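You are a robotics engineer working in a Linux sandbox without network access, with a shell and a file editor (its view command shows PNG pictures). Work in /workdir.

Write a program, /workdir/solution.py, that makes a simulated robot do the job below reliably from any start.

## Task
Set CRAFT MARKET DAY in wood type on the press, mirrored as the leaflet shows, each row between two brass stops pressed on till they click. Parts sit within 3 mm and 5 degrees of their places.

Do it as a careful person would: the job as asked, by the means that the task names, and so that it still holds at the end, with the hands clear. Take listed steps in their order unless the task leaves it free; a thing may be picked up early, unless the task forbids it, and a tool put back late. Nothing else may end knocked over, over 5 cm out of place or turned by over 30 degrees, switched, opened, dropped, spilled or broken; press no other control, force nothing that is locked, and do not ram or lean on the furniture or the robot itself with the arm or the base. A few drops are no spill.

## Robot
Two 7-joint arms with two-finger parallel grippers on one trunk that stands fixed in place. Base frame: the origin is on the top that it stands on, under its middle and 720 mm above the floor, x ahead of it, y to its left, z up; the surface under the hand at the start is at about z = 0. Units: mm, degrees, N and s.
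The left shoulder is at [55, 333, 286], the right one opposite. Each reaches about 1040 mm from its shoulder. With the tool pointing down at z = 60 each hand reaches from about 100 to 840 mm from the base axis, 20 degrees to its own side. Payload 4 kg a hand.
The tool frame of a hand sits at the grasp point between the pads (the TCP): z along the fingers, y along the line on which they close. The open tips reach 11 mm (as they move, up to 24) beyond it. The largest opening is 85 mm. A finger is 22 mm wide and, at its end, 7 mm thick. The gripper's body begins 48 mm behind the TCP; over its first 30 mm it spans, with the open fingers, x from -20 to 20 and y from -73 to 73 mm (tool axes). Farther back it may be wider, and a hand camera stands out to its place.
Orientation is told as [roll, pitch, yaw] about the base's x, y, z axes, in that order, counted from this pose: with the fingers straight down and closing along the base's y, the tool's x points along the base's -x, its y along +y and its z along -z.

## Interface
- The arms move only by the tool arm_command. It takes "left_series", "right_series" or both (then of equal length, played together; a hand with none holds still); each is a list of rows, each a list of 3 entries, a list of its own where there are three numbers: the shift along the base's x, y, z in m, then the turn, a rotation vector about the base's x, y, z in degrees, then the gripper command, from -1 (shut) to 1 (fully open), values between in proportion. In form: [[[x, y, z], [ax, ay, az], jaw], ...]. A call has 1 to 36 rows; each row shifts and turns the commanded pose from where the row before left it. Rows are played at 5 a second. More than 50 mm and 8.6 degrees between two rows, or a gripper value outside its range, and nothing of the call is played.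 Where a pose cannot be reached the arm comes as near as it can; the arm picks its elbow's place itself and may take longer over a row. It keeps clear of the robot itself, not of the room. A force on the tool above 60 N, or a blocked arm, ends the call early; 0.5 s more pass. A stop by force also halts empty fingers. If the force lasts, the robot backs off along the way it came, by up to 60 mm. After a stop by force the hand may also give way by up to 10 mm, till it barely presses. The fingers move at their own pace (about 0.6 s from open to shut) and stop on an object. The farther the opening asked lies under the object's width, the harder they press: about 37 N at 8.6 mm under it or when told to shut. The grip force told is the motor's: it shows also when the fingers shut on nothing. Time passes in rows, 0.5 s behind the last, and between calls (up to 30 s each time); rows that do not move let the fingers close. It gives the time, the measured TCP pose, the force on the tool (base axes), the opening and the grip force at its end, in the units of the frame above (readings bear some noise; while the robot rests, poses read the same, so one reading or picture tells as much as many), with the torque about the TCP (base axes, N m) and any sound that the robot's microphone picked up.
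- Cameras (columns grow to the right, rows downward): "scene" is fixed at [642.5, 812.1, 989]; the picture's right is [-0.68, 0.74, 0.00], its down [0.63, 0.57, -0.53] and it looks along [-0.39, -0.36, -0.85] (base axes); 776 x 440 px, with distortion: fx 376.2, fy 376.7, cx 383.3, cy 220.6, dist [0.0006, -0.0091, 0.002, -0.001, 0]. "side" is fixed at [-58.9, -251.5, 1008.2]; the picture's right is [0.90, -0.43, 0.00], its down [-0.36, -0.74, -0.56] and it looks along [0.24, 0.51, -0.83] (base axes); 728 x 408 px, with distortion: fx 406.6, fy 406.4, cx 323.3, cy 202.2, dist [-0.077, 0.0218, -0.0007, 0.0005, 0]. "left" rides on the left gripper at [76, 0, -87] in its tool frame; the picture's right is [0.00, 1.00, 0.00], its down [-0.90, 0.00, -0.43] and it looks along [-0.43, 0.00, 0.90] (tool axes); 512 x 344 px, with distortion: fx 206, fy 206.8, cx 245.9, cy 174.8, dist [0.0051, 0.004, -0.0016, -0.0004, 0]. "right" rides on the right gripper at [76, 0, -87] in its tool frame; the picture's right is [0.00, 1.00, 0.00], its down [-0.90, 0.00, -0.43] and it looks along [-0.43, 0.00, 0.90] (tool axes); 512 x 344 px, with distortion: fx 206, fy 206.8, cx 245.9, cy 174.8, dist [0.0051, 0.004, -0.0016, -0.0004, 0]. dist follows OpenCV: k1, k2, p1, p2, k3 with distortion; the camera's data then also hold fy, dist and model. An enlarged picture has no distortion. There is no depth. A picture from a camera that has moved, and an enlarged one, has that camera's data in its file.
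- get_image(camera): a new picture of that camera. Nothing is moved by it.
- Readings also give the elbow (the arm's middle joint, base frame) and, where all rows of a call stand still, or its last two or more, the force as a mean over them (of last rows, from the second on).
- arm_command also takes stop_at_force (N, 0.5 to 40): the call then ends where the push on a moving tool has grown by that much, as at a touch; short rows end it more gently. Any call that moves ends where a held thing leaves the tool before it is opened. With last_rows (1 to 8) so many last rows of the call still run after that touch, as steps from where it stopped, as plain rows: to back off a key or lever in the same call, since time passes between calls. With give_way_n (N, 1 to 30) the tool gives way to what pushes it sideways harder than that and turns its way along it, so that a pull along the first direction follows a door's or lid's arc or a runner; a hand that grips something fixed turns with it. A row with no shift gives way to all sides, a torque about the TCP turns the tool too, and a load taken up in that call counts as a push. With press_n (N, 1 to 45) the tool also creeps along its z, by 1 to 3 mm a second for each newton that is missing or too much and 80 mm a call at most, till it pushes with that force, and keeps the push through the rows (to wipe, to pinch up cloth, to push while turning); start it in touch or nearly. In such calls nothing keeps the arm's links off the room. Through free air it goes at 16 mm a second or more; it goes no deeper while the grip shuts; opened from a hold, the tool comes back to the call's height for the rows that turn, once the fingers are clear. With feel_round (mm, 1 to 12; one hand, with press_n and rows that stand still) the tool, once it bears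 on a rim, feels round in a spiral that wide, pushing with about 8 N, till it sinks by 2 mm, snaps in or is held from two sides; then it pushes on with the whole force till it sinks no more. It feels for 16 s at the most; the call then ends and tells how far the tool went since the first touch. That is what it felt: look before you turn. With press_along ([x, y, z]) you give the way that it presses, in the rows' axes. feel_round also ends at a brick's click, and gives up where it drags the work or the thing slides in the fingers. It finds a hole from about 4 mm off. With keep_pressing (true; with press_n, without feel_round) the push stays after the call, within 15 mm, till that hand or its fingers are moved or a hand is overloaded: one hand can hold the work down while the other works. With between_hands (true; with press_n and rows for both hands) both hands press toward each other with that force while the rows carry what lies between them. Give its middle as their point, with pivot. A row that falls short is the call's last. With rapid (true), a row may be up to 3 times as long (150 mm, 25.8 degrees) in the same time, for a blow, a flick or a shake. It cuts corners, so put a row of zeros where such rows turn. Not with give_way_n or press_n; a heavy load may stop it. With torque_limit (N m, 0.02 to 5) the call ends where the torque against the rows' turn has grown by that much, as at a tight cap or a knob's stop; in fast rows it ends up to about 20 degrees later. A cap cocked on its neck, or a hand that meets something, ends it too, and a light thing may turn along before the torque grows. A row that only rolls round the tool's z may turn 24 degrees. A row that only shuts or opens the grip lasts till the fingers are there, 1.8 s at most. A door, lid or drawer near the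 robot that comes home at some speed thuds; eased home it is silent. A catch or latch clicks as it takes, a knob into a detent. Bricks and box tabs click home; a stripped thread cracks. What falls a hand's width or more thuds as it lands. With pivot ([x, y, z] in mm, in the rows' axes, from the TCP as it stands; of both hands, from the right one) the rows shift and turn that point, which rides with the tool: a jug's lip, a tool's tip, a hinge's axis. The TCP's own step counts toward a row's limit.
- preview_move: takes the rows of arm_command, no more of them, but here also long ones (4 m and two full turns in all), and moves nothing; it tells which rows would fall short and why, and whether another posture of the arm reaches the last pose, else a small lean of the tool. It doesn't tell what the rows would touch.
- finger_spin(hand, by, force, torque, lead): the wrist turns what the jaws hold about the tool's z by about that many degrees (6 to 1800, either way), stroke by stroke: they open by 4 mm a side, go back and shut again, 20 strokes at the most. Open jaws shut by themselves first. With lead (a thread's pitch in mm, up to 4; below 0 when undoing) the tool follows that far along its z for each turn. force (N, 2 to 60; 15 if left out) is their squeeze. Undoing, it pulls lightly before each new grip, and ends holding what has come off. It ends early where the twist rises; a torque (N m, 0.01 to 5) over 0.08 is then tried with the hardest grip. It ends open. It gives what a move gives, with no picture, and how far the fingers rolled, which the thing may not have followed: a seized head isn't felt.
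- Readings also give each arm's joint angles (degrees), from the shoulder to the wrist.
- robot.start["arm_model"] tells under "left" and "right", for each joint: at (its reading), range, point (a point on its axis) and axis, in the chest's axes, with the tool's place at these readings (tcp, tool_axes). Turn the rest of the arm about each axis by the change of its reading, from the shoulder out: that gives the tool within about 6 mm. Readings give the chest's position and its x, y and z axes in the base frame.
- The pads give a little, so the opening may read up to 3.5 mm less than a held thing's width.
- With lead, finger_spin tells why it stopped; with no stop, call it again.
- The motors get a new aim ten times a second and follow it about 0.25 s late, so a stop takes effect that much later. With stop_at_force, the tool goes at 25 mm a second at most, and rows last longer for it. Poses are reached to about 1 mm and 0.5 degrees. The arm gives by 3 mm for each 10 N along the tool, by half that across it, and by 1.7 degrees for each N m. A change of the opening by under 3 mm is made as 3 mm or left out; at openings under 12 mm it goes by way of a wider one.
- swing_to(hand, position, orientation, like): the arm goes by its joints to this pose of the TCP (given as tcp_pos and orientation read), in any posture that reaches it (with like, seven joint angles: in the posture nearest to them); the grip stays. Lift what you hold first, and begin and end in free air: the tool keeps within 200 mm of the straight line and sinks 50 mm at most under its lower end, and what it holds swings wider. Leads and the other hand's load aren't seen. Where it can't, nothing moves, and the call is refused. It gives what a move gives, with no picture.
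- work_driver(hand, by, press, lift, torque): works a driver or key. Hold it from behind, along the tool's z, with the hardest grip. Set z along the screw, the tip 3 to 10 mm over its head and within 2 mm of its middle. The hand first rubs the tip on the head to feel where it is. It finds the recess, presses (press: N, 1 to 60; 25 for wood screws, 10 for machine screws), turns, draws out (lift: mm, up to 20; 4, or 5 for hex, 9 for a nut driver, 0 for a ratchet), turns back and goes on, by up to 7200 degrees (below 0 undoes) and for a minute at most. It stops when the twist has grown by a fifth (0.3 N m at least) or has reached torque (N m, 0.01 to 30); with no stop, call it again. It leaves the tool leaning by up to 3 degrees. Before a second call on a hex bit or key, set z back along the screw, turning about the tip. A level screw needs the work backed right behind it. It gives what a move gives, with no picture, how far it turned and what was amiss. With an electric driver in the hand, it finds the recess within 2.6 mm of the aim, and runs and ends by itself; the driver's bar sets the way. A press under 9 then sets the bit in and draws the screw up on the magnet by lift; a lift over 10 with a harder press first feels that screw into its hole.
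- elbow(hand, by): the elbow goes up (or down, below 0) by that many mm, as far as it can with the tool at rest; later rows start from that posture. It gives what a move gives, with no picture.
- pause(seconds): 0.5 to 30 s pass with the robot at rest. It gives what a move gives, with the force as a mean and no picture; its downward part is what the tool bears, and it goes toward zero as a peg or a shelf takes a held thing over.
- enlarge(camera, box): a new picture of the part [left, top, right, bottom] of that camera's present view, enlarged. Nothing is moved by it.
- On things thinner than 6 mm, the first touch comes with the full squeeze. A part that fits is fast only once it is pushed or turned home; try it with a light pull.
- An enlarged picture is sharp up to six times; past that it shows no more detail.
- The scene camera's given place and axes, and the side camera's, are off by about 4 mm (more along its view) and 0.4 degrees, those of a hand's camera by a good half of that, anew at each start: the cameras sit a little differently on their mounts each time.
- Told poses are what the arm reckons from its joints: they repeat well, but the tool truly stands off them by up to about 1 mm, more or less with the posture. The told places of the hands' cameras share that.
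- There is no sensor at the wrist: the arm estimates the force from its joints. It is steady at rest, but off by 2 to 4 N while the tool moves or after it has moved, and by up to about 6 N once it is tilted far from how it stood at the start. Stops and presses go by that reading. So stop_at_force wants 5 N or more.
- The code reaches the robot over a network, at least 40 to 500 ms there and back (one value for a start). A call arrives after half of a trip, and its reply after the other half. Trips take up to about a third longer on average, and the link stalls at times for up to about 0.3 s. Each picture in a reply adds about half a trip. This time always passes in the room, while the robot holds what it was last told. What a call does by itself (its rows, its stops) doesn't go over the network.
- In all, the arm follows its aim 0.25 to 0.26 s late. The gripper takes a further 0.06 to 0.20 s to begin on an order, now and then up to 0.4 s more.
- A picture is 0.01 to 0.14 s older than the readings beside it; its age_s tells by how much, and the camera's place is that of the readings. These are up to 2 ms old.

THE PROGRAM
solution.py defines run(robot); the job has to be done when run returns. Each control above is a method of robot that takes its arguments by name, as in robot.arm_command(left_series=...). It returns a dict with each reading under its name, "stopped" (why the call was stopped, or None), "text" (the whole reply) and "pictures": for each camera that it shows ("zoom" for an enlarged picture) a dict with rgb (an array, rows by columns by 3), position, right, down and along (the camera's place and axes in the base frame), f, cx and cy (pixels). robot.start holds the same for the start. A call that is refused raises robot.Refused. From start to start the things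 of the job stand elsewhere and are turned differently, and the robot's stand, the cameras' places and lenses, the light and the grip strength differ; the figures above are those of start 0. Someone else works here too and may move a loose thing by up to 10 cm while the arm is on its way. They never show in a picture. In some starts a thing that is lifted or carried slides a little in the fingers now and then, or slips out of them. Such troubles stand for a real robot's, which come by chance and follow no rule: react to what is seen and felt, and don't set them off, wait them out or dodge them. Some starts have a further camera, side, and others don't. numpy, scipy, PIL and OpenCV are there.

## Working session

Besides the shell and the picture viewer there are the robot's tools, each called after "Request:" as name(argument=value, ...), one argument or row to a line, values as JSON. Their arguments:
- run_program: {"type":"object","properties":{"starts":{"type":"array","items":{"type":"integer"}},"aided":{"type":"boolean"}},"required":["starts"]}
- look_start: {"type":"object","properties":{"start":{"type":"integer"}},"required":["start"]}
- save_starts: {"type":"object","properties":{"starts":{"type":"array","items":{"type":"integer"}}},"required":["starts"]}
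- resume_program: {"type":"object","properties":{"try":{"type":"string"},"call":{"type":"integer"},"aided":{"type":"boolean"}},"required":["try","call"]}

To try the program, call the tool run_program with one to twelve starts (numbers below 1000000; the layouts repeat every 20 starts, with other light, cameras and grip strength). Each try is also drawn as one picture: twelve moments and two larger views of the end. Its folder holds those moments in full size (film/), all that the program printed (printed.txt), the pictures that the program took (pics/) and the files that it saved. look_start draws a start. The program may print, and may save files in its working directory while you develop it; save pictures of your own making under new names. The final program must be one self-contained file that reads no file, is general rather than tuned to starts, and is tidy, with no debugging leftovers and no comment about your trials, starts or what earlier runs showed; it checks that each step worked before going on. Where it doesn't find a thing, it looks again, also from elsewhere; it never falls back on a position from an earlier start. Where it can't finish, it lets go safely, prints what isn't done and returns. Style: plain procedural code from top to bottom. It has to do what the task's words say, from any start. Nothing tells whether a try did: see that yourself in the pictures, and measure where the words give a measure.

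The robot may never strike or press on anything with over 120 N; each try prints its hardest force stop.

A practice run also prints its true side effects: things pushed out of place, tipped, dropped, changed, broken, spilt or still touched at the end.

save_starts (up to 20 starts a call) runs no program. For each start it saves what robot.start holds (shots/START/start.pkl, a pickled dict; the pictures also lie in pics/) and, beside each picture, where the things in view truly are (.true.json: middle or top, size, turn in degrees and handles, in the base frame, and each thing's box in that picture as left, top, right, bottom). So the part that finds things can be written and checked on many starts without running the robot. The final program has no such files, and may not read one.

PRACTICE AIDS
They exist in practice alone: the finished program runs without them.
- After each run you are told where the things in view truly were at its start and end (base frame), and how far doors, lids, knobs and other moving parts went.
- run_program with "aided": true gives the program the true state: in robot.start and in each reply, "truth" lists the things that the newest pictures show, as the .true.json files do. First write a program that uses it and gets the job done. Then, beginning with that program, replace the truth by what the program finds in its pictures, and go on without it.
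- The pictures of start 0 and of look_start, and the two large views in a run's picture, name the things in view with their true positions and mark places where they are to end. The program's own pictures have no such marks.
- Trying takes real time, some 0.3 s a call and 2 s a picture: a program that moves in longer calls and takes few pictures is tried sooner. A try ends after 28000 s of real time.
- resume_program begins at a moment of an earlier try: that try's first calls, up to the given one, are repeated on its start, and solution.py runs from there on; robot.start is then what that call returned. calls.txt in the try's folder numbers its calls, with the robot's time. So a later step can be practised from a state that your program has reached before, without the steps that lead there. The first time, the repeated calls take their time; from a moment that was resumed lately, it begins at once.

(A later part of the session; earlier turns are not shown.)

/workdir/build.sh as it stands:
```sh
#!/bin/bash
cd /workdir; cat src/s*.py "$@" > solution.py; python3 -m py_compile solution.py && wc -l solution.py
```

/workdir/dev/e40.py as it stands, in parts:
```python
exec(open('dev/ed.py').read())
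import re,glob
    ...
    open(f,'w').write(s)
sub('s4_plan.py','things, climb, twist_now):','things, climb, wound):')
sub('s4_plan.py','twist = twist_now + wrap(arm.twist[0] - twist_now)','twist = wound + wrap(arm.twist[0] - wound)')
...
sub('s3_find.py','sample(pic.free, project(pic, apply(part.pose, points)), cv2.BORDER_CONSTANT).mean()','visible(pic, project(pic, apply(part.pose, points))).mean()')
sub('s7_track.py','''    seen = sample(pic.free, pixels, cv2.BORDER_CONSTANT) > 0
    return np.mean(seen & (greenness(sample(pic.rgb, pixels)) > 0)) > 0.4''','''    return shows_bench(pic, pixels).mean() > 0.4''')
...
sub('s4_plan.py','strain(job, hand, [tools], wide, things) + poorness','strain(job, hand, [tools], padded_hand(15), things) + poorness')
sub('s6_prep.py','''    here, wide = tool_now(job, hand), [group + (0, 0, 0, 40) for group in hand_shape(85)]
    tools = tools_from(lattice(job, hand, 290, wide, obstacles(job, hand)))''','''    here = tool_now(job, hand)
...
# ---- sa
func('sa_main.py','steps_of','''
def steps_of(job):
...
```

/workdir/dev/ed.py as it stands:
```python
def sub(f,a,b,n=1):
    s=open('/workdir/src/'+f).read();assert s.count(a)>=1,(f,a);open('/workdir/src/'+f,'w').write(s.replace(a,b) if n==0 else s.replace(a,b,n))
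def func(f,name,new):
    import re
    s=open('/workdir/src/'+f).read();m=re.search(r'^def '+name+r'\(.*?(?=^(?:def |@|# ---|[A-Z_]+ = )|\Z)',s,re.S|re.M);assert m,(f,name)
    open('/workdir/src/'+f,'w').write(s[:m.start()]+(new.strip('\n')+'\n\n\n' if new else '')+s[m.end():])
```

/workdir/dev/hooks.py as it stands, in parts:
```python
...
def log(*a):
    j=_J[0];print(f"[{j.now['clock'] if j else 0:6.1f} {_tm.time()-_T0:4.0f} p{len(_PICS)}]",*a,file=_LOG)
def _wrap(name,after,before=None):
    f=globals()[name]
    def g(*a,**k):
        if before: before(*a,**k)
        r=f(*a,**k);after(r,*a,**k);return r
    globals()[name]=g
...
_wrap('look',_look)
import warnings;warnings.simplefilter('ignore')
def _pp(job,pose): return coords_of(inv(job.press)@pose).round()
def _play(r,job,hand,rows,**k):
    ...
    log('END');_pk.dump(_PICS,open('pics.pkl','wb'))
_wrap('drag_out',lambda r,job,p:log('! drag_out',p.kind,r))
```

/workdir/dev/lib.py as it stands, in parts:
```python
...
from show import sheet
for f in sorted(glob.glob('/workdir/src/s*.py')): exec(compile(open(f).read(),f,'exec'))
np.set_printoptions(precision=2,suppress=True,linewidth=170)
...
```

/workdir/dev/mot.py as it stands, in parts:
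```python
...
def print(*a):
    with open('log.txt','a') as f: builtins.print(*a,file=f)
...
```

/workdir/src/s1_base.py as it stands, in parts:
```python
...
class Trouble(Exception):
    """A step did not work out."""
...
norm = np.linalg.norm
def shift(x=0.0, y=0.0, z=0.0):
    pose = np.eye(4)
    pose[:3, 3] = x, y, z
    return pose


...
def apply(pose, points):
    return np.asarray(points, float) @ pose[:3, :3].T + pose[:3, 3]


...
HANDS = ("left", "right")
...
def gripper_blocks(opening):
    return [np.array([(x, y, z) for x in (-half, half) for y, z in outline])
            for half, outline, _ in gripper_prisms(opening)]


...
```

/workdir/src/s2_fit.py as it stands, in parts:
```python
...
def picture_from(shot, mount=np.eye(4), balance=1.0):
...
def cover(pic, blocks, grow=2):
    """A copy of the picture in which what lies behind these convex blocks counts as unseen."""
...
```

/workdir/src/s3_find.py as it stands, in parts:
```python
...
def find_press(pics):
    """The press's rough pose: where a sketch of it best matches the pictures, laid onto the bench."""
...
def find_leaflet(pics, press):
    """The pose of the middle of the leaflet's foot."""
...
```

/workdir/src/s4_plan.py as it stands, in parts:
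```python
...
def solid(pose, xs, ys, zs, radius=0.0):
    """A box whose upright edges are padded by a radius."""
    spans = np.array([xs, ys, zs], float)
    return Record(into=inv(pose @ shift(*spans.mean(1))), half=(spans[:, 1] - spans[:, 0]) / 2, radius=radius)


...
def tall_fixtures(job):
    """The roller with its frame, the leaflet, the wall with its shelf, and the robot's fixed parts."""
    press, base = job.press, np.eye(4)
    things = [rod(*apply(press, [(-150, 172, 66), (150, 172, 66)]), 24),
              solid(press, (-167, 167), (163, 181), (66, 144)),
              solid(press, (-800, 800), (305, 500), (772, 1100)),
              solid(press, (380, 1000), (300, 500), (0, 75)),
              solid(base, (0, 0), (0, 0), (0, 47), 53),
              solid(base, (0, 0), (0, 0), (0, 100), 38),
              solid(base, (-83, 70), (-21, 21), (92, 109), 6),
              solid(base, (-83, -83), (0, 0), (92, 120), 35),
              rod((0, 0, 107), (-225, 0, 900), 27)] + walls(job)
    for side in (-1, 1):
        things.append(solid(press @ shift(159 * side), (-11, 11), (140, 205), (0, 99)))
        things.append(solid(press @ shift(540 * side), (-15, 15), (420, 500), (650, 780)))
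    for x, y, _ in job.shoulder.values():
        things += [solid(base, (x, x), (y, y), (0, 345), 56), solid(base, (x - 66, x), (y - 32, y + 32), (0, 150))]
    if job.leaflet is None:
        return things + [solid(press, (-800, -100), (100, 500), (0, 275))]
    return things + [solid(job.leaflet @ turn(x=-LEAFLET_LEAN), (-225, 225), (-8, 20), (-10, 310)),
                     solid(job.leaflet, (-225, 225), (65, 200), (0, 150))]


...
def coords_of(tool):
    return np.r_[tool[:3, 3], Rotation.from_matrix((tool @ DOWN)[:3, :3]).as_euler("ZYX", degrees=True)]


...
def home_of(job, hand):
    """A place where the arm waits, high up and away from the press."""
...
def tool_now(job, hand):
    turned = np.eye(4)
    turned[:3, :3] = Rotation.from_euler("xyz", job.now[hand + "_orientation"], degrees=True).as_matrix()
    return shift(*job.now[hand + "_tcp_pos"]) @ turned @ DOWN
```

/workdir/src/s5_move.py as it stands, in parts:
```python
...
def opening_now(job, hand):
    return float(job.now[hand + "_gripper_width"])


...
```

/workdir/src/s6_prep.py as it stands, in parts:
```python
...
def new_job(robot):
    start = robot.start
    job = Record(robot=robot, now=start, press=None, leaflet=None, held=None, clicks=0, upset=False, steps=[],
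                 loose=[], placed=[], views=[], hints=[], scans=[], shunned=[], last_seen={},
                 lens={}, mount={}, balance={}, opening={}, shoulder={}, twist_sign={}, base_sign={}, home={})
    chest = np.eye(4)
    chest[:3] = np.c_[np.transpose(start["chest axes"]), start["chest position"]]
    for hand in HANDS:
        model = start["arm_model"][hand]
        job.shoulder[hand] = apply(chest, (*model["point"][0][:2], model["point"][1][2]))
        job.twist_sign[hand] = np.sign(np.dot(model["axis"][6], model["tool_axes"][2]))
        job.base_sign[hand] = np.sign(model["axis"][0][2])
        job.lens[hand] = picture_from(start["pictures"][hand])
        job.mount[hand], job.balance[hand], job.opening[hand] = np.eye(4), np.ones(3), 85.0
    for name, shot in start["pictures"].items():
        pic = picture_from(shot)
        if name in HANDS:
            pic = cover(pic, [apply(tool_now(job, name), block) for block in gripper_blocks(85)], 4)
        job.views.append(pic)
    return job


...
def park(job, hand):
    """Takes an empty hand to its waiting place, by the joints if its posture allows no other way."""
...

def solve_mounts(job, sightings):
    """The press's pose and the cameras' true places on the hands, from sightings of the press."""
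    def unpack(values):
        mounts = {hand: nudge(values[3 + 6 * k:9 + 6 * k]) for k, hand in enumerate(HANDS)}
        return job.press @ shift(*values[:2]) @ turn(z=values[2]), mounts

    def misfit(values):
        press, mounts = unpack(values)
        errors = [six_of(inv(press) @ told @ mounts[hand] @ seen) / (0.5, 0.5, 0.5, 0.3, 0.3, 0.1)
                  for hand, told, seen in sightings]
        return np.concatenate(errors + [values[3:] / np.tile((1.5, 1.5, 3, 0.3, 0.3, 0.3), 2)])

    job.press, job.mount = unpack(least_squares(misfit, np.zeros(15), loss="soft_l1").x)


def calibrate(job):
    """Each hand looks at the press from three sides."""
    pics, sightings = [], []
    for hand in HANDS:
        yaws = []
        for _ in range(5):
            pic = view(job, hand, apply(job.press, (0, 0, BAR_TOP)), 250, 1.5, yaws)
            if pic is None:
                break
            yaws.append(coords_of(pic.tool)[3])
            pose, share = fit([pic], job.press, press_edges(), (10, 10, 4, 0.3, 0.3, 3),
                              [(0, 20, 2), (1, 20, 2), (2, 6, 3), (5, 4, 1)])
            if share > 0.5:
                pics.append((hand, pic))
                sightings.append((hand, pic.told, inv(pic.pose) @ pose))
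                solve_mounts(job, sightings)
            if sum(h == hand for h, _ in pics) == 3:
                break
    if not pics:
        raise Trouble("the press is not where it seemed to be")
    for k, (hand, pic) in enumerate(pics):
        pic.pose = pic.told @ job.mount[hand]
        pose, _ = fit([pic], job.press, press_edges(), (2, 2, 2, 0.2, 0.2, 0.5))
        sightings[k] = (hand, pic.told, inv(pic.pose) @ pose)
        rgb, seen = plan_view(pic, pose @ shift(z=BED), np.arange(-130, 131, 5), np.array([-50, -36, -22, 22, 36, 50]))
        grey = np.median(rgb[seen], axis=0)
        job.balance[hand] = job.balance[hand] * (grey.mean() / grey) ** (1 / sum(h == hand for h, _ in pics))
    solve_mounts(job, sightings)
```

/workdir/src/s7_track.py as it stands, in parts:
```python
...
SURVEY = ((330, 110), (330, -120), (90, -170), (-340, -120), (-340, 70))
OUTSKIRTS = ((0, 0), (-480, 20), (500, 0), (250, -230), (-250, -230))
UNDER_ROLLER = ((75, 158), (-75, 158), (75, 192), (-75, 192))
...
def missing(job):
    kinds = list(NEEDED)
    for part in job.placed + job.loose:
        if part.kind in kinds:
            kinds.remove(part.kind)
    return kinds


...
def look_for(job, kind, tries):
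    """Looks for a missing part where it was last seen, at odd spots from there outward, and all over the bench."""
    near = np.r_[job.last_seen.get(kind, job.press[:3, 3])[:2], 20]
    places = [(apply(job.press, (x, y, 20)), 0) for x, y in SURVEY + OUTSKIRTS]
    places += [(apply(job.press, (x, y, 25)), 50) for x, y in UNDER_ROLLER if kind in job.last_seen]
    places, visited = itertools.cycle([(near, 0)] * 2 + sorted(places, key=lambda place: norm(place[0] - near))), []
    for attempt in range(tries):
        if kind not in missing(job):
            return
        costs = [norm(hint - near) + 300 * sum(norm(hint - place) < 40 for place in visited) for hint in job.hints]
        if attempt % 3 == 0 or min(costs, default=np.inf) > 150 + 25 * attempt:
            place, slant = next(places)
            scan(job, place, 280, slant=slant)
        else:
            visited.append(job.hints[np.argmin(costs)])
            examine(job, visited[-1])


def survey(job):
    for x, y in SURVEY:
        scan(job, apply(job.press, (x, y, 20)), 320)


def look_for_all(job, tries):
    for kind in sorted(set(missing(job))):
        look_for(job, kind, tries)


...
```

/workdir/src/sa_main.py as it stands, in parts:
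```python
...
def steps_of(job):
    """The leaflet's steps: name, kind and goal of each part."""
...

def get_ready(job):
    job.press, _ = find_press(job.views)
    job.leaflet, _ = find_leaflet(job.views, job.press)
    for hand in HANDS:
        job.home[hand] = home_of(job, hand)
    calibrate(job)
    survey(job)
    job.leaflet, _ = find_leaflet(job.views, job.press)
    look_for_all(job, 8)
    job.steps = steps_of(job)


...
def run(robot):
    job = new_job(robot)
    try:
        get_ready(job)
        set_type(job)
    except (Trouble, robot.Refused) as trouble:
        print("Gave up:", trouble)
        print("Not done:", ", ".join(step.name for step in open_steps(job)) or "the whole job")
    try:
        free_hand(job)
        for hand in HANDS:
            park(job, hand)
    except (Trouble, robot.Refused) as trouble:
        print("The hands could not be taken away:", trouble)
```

```bash
cd /workdir && cat > dev/e41.py <<'E'
exec(open('dev/ed.py').read())
sub('s6_prep.py','''    for name, shot in start["pictures"].items():
        pic = picture_from(shot)
        if name in HANDS:
            pic = cover(pic, [apply(tool_now(job, name), block) for block in gripper_blocks(85)], 4)
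        job.views.append(pic)
    return job
''','''    add_views(job, start["pictures"])
    return job


def add_views(job, pictures):
    for name, shot in pictures.items():
        pic = picture_from(shot)
        if name in HANDS:
            pic = cover(pic, [apply(tool_now(job, name), block) for block in gripper_blocks(opening_now(job, name))], 4)
        job.views.append(pic)
''')
sub('s6_prep.py','"""Each hand looks at the press from three sides."""','"""Each hand looks at the press from three sides; False if it is not where it seemed to be."""')
sub('s6_prep.py','''                solve_mounts(job, sightings)
            if sum''','''                solve_mounts(job, sightings)
            else:
                job.views.append(pic)
            if sum''')
sub('s6_prep.py','''    if not pics:
        raise Trouble("the press is not where it seemed to be")''','''    if not pics:
        return False''')
sub('s6_prep.py','''** (1 / sum(h == hand for h, _ in pics))
    solve_mounts(job, sightings)
''','''** (1 / sum(h == hand for h, _ in pics))
    solve_mounts(job, sightings)
    return True


def locate_press(job):
    """Finds the press from afar and measures it from close by; where that fails, all cameras look again."""
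    for _ in range(3):
        job.press = find_press(job.views)
        job.leaflet = find_leaflet(job.views, job.press)
        job.home = {hand: home_of(job, hand) for hand in HANDS}
        if calibrate(job):
            return
        for hand in HANDS:
            park(job, hand)
        for name in job.robot.start["pictures"]:
            add_views(job, job.robot.get_image(camera=name)["pictures"])
    raise Trouble("the press can't be found")
''')
func('sa_main.py','get_ready','''
def get_ready(job):
    locate_press(job)
    job.steps = steps_of(job)
    survey(job)
    job.leaflet = find_leaflet(job.views, job.press)
    look_for_all(job, 8)
''')
sub('s7_track.py','OUTSKIRTS = ((0, 0), (-480, 20), (500, 0), (250, -230), (-250, -230))','OUTSKIRTS = ((500, 0), (-480, 20), (250, -230), (-250, -230), (0, 0))')
sub('s7_track.py','''    places = [(apply(job.press, (x, y, 20)), 0) for x, y in SURVEY + OUTSKIRTS]
    places += [(apply(job.press, (x, y, 25)), 50) for x, y in UNDER_ROLLER if kind in job.last_seen]
    places, visited = itertools.cycle([(near, 0)] * 2 + sorted(places, key=lambda place: norm(place[0] - near))), []
''','''    places = [(apply(job.press, (x, y, 20)), 0) for x, y in OUTSKIRTS + SURVEY]
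    if kind in job.last_seen:
        places += [(apply(job.press, (x, y, 25)), 50) for x, y in UNDER_ROLLER]
        places = [(near, 0)] * 2 + sorted(places, key=lambda place: norm(place[0] - near))
    places, visited = itertools.cycle(places), []
''')
sub('sa_main.py','''    except (Trouble, robot.Refused) as trouble:
        print("Gave up:", trouble)''','''    except Exception as trouble:
        print("Gave up:", repr(trouble))''')
sub('sa_main.py','''    except (Trouble, robot.Refused) as trouble:
        print("The hands could not be taken away:", trouble)''','''    except Exception as trouble:
        print("The hands could not be taken away:", repr(trouble))''')
sub('s4_plan.py','''    if job.leaflet is None:
        return things + [solid(press, (-800, -100), (100, 500), (0, 275))]
''','')
s=open('dev/hooks.py').read()
s=s.replace("import warnings;warnings.simplefilter('ignore')","import warnings\nwarnings.showwarning=lambda m,c,f,l,*a,**k:log('! WARNING',str(m)[:80],f[-30:],l,[x.name for x in _tb.extract_stack()[-6:-2]])")
s=s.replace("_wrap('drag_out'","""def _loud(name):
    f=globals()[name]
    def g(*a,**k):
        try: return f(*a,**k)
        except Exception: log('!',_tb.format_exc());raise
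    globals()[name]=g
_loud('set_type');_loud('get_ready')
_wrap('drag_out'""")
open('dev/hooks.py','w').write(s)
E
python3 dev/e41.py && awk 'length>120{print FILENAME":"FNR": "$0}' src/s*.py; python3 dev/unused.py; python3 dev/m5.py 2>&1 | cut -c1-200; sed 's#/workdir/src/s#/workdir/src_039/s#' dev/lib.py > dev/lib39.py; sed 's#dev/lib.py#dev/lib39.py#' dev/m5.py > dev/m5b.py; python3 dev/m5b.py | cut -c1-200 | md5sum; python3 dev/m5.py | cut -c1-200 | md5sum
```

```text
unused global _
unused def run
78 [350.  10.   0.   0.] [([-85.0, -535.0, 310.0, 30.0], [-85.0, -535.0, 310.0, 30.0]), ([-139.0, 340.0, 310.0, -0.0], [-133.0, 265.0, 310.0, 10.0])]
  views [[0.0, 0.2], [0.2, 0.0], [0.1, 0.0], [0.0, 0.0], [0.0, 0.0], [2.1, 2.0], [1.9, 1.9], [3.6, 5.6], [5.2, 3.6], [0.0, 0.0]]
   0.5l 0.4r 0.4r 0.5l 0.2r 0.1l NONE 0.1l 0.5r 0.5r 1.6r 1.4r 0.5l 2.7lR 0.5l 1.4r 0.5l 1.0r 1.0r 1.1l
56 [349.  10.   0.  -0.] [([-83.0, -535.0, 310.0, 30.0], [-83.0, -535.0, 310.0, 30.0]), ([-141.0, 340.0, 310.0, 0.0], [-134.0, 265.0, 310.0, 10.0])]
  views [[0.0, 0.1], [0.2, 0.0], [0.1, 0.0], [0.0, 0.0], [0.0, 0.0], [2.1, 2.0], [1.9, 1.9], [3.6, 5.6], [5.2, 3.6], [0.0, 0.0]]
   0.4r 0.4l 0.4r 0.2l 0.2r 0.2r 0.7r 0.2l 1.4r 1.4r 1.7r 0.5r 0.5l 0.9r 1.9l 0.9r 0.4l 1.0r 1.0l 1.0l
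58 [350.  10.   0.   0.] [([-83.0, -535.0, 310.0, 30.0], [-83.0, -535.0, 310.0, 30.0]), ([-139.0, 340.0, 310.0, -0.0], [-133.0, 266.0, 310.0, 10.0])]
  views [[0.0, 0.1], [0.2, 0.0], [0.1, 0.0], [0.0, 0.0], [0.0, 0.0], [2.1, 2.0], [1.9, 1.9], [3.6, 5.6], [5.2, 3.6], [0.0, 0.0]]
   0.4r 0.4r 0.4l 0.5l 0.2r 0.1l 0.9l 0.1l 0.5r 0.5r 1.6r 1.4r 0.5l 2.7rR 0.5l 1.4r 0.5l 0.9l 1.0r 1.0l
62 [290. 349.   0.  90.] [([-386.0, -81.0, 310.0, -20.0], [-386.0, -81.0, 310.0, -20.0]), ([894.0, 139.0, 310.0, -120.0], [894.0, 139.0, 310.0, -120.0])]
  views [[0.0, 0.0], [0.0, 0.0], [1.2, 0.0], [0.0, 1.3], [0.0, 1.3], [2.4, 2.0], [2.1, 3.7], [3.1, 2.3], [2.3, inf], [0.0, 0.0]]
   0.4r 0.5r 0.7r 0.3l 0.2r 0.2l 0.6l 0.3l 0.5r 0.4r 1.4l 0.8l 0.7r 0.6l 0.5r 3.7lR 1.5l 1.1l 2.1l 2.8r
7f4f1bbeb3e6bd0e44ad00da252980c8  -
7f4f1bbeb3e6bd0e44ad00da252980c8  -
```

```bash
cd /workdir && cat > dev/t_lost.py <<'E'
_fp=find_press;_N=[0]
def find_press(pics):
    r=_fp(pics);_N[0]+=1;print('find_press',len(pics),coords_of(r).round())
    return r@shift(60,-70) if _N[0]==1 else r
def set_type(job): print('press',coords_of(job.press).round(1),'missing',missing(job),'clock',job.now['clock'])
E
./build.sh dev/hooks.py dev/t_lost.py
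```

```text
2373 solution.py
```

Request:
run_program(
  starts=[118],
  aided=true,
)

```text
start 118: the program ran to its end; ended at 195 s after 143 calls; force stops 0; side effects: none; picture: runs/040_start118/film.png
truly, at the start (base frame, mm): wooden letter c middle [817.0, 111.0, 12.0], turned 161.0 degrees; wooden letter r middle [-55.0, -101.0, 12.0], turned -163.0 degrees; wooden letter a middle [582.0, 19.0, 12.0], turned 176.0 degrees; wooden letter f middle [-123.0, 12.0, 12.0], turned 163.0 degrees; wooden letter t middle [745.0, 83.0, 12.0], turned -105.0 degrees; wooden letter m middle [-20.0, 187.0, 12.0], turned 165.0 degrees; wooden letter a middle [821.0, -61.0, 12.0], turned 161.0 degrees; wooden letter r middle [-33.0, 112.0, 12.0], turned 164.0 degrees; wooden letter k middle [753.0, 1.0, 12.0], turned 165.0 degrees; wooden letter e middle [40.0, -87.0, 12.0], turned 93.0 degrees; wooden letter t middle [593.0, 113.0, 12.0], turned -163.0 degrees; wooden letter d middle [126.0, -29.0, 12.0], turned 171.0 degrees; wooden letter a middle [62.0, 167.0, 12.0], turned -172.0 degrees; wooden letter y middle [633.0, 215.0, 12.0], turned 166.0 degrees; brass stop middle [138.0, 184.0, 7.0], turned 143.0 degrees; brass stop middle [140.0, -92.0, 7.0], turned -153.0 degrees
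truly, at the end (base frame, mm): wooden letter c middle [817.0, 111.0, 12.0], turned 161.0 degrees; wooden letter r middle [-55.0, -101.0, 12.0], turned -163.0 degrees; wooden letter a middle [582.0, 19.0, 12.0], turned 176.0 degrees; wooden letter f middle [-123.0, 12.0, 12.0], turned 163.0 degrees; wooden letter t middle [745.0, 83.0, 12.0], turned -105.0 degrees; wooden letter m middle [-20.0, 187.0, 12.0], turned 165.0 degrees; wooden letter a middle [821.0, -61.0, 12.0], turned 161.0 degrees; wooden letter r middle [-33.0, 112.0, 12.0], turned 164.0 degrees; wooden letter k middle [753.0, 1.0, 12.0], turned 165.0 degrees; wooden letter e middle [40.0, -87.0, 12.0], turned 93.0 degrees; wooden letter t middle [593.0, 113.0, 12.0], turned -163.0 degrees; wooden letter d middle [126.0, -29.0, 12.0], turned 171.0 degrees; wooden letter a middle [62.0, 167.0, 12.0], turned -172.0 degrees; wooden letter y middle [633.0, 215.0, 12.0], turned 166.0 degrees; brass stop middle [138.0, 184.0, 7.0], turned 143.0 degrees; brass stop middle [140.0, -92.0, 7.0], turned -153.0 degrees
find_press 4 [354.  14.   0.  -0.   0. 180.]
find_press 18 [349.   9.   0.  -0.   0. 180.]
press [349.1   9.8   0.    0.1   0.  180. ] missing [] clock 184.2
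```

```bash
cd /workdir && ./build.sh dev/hooks.py && cp -r src src_041
```

```text
2368 solution.py
```

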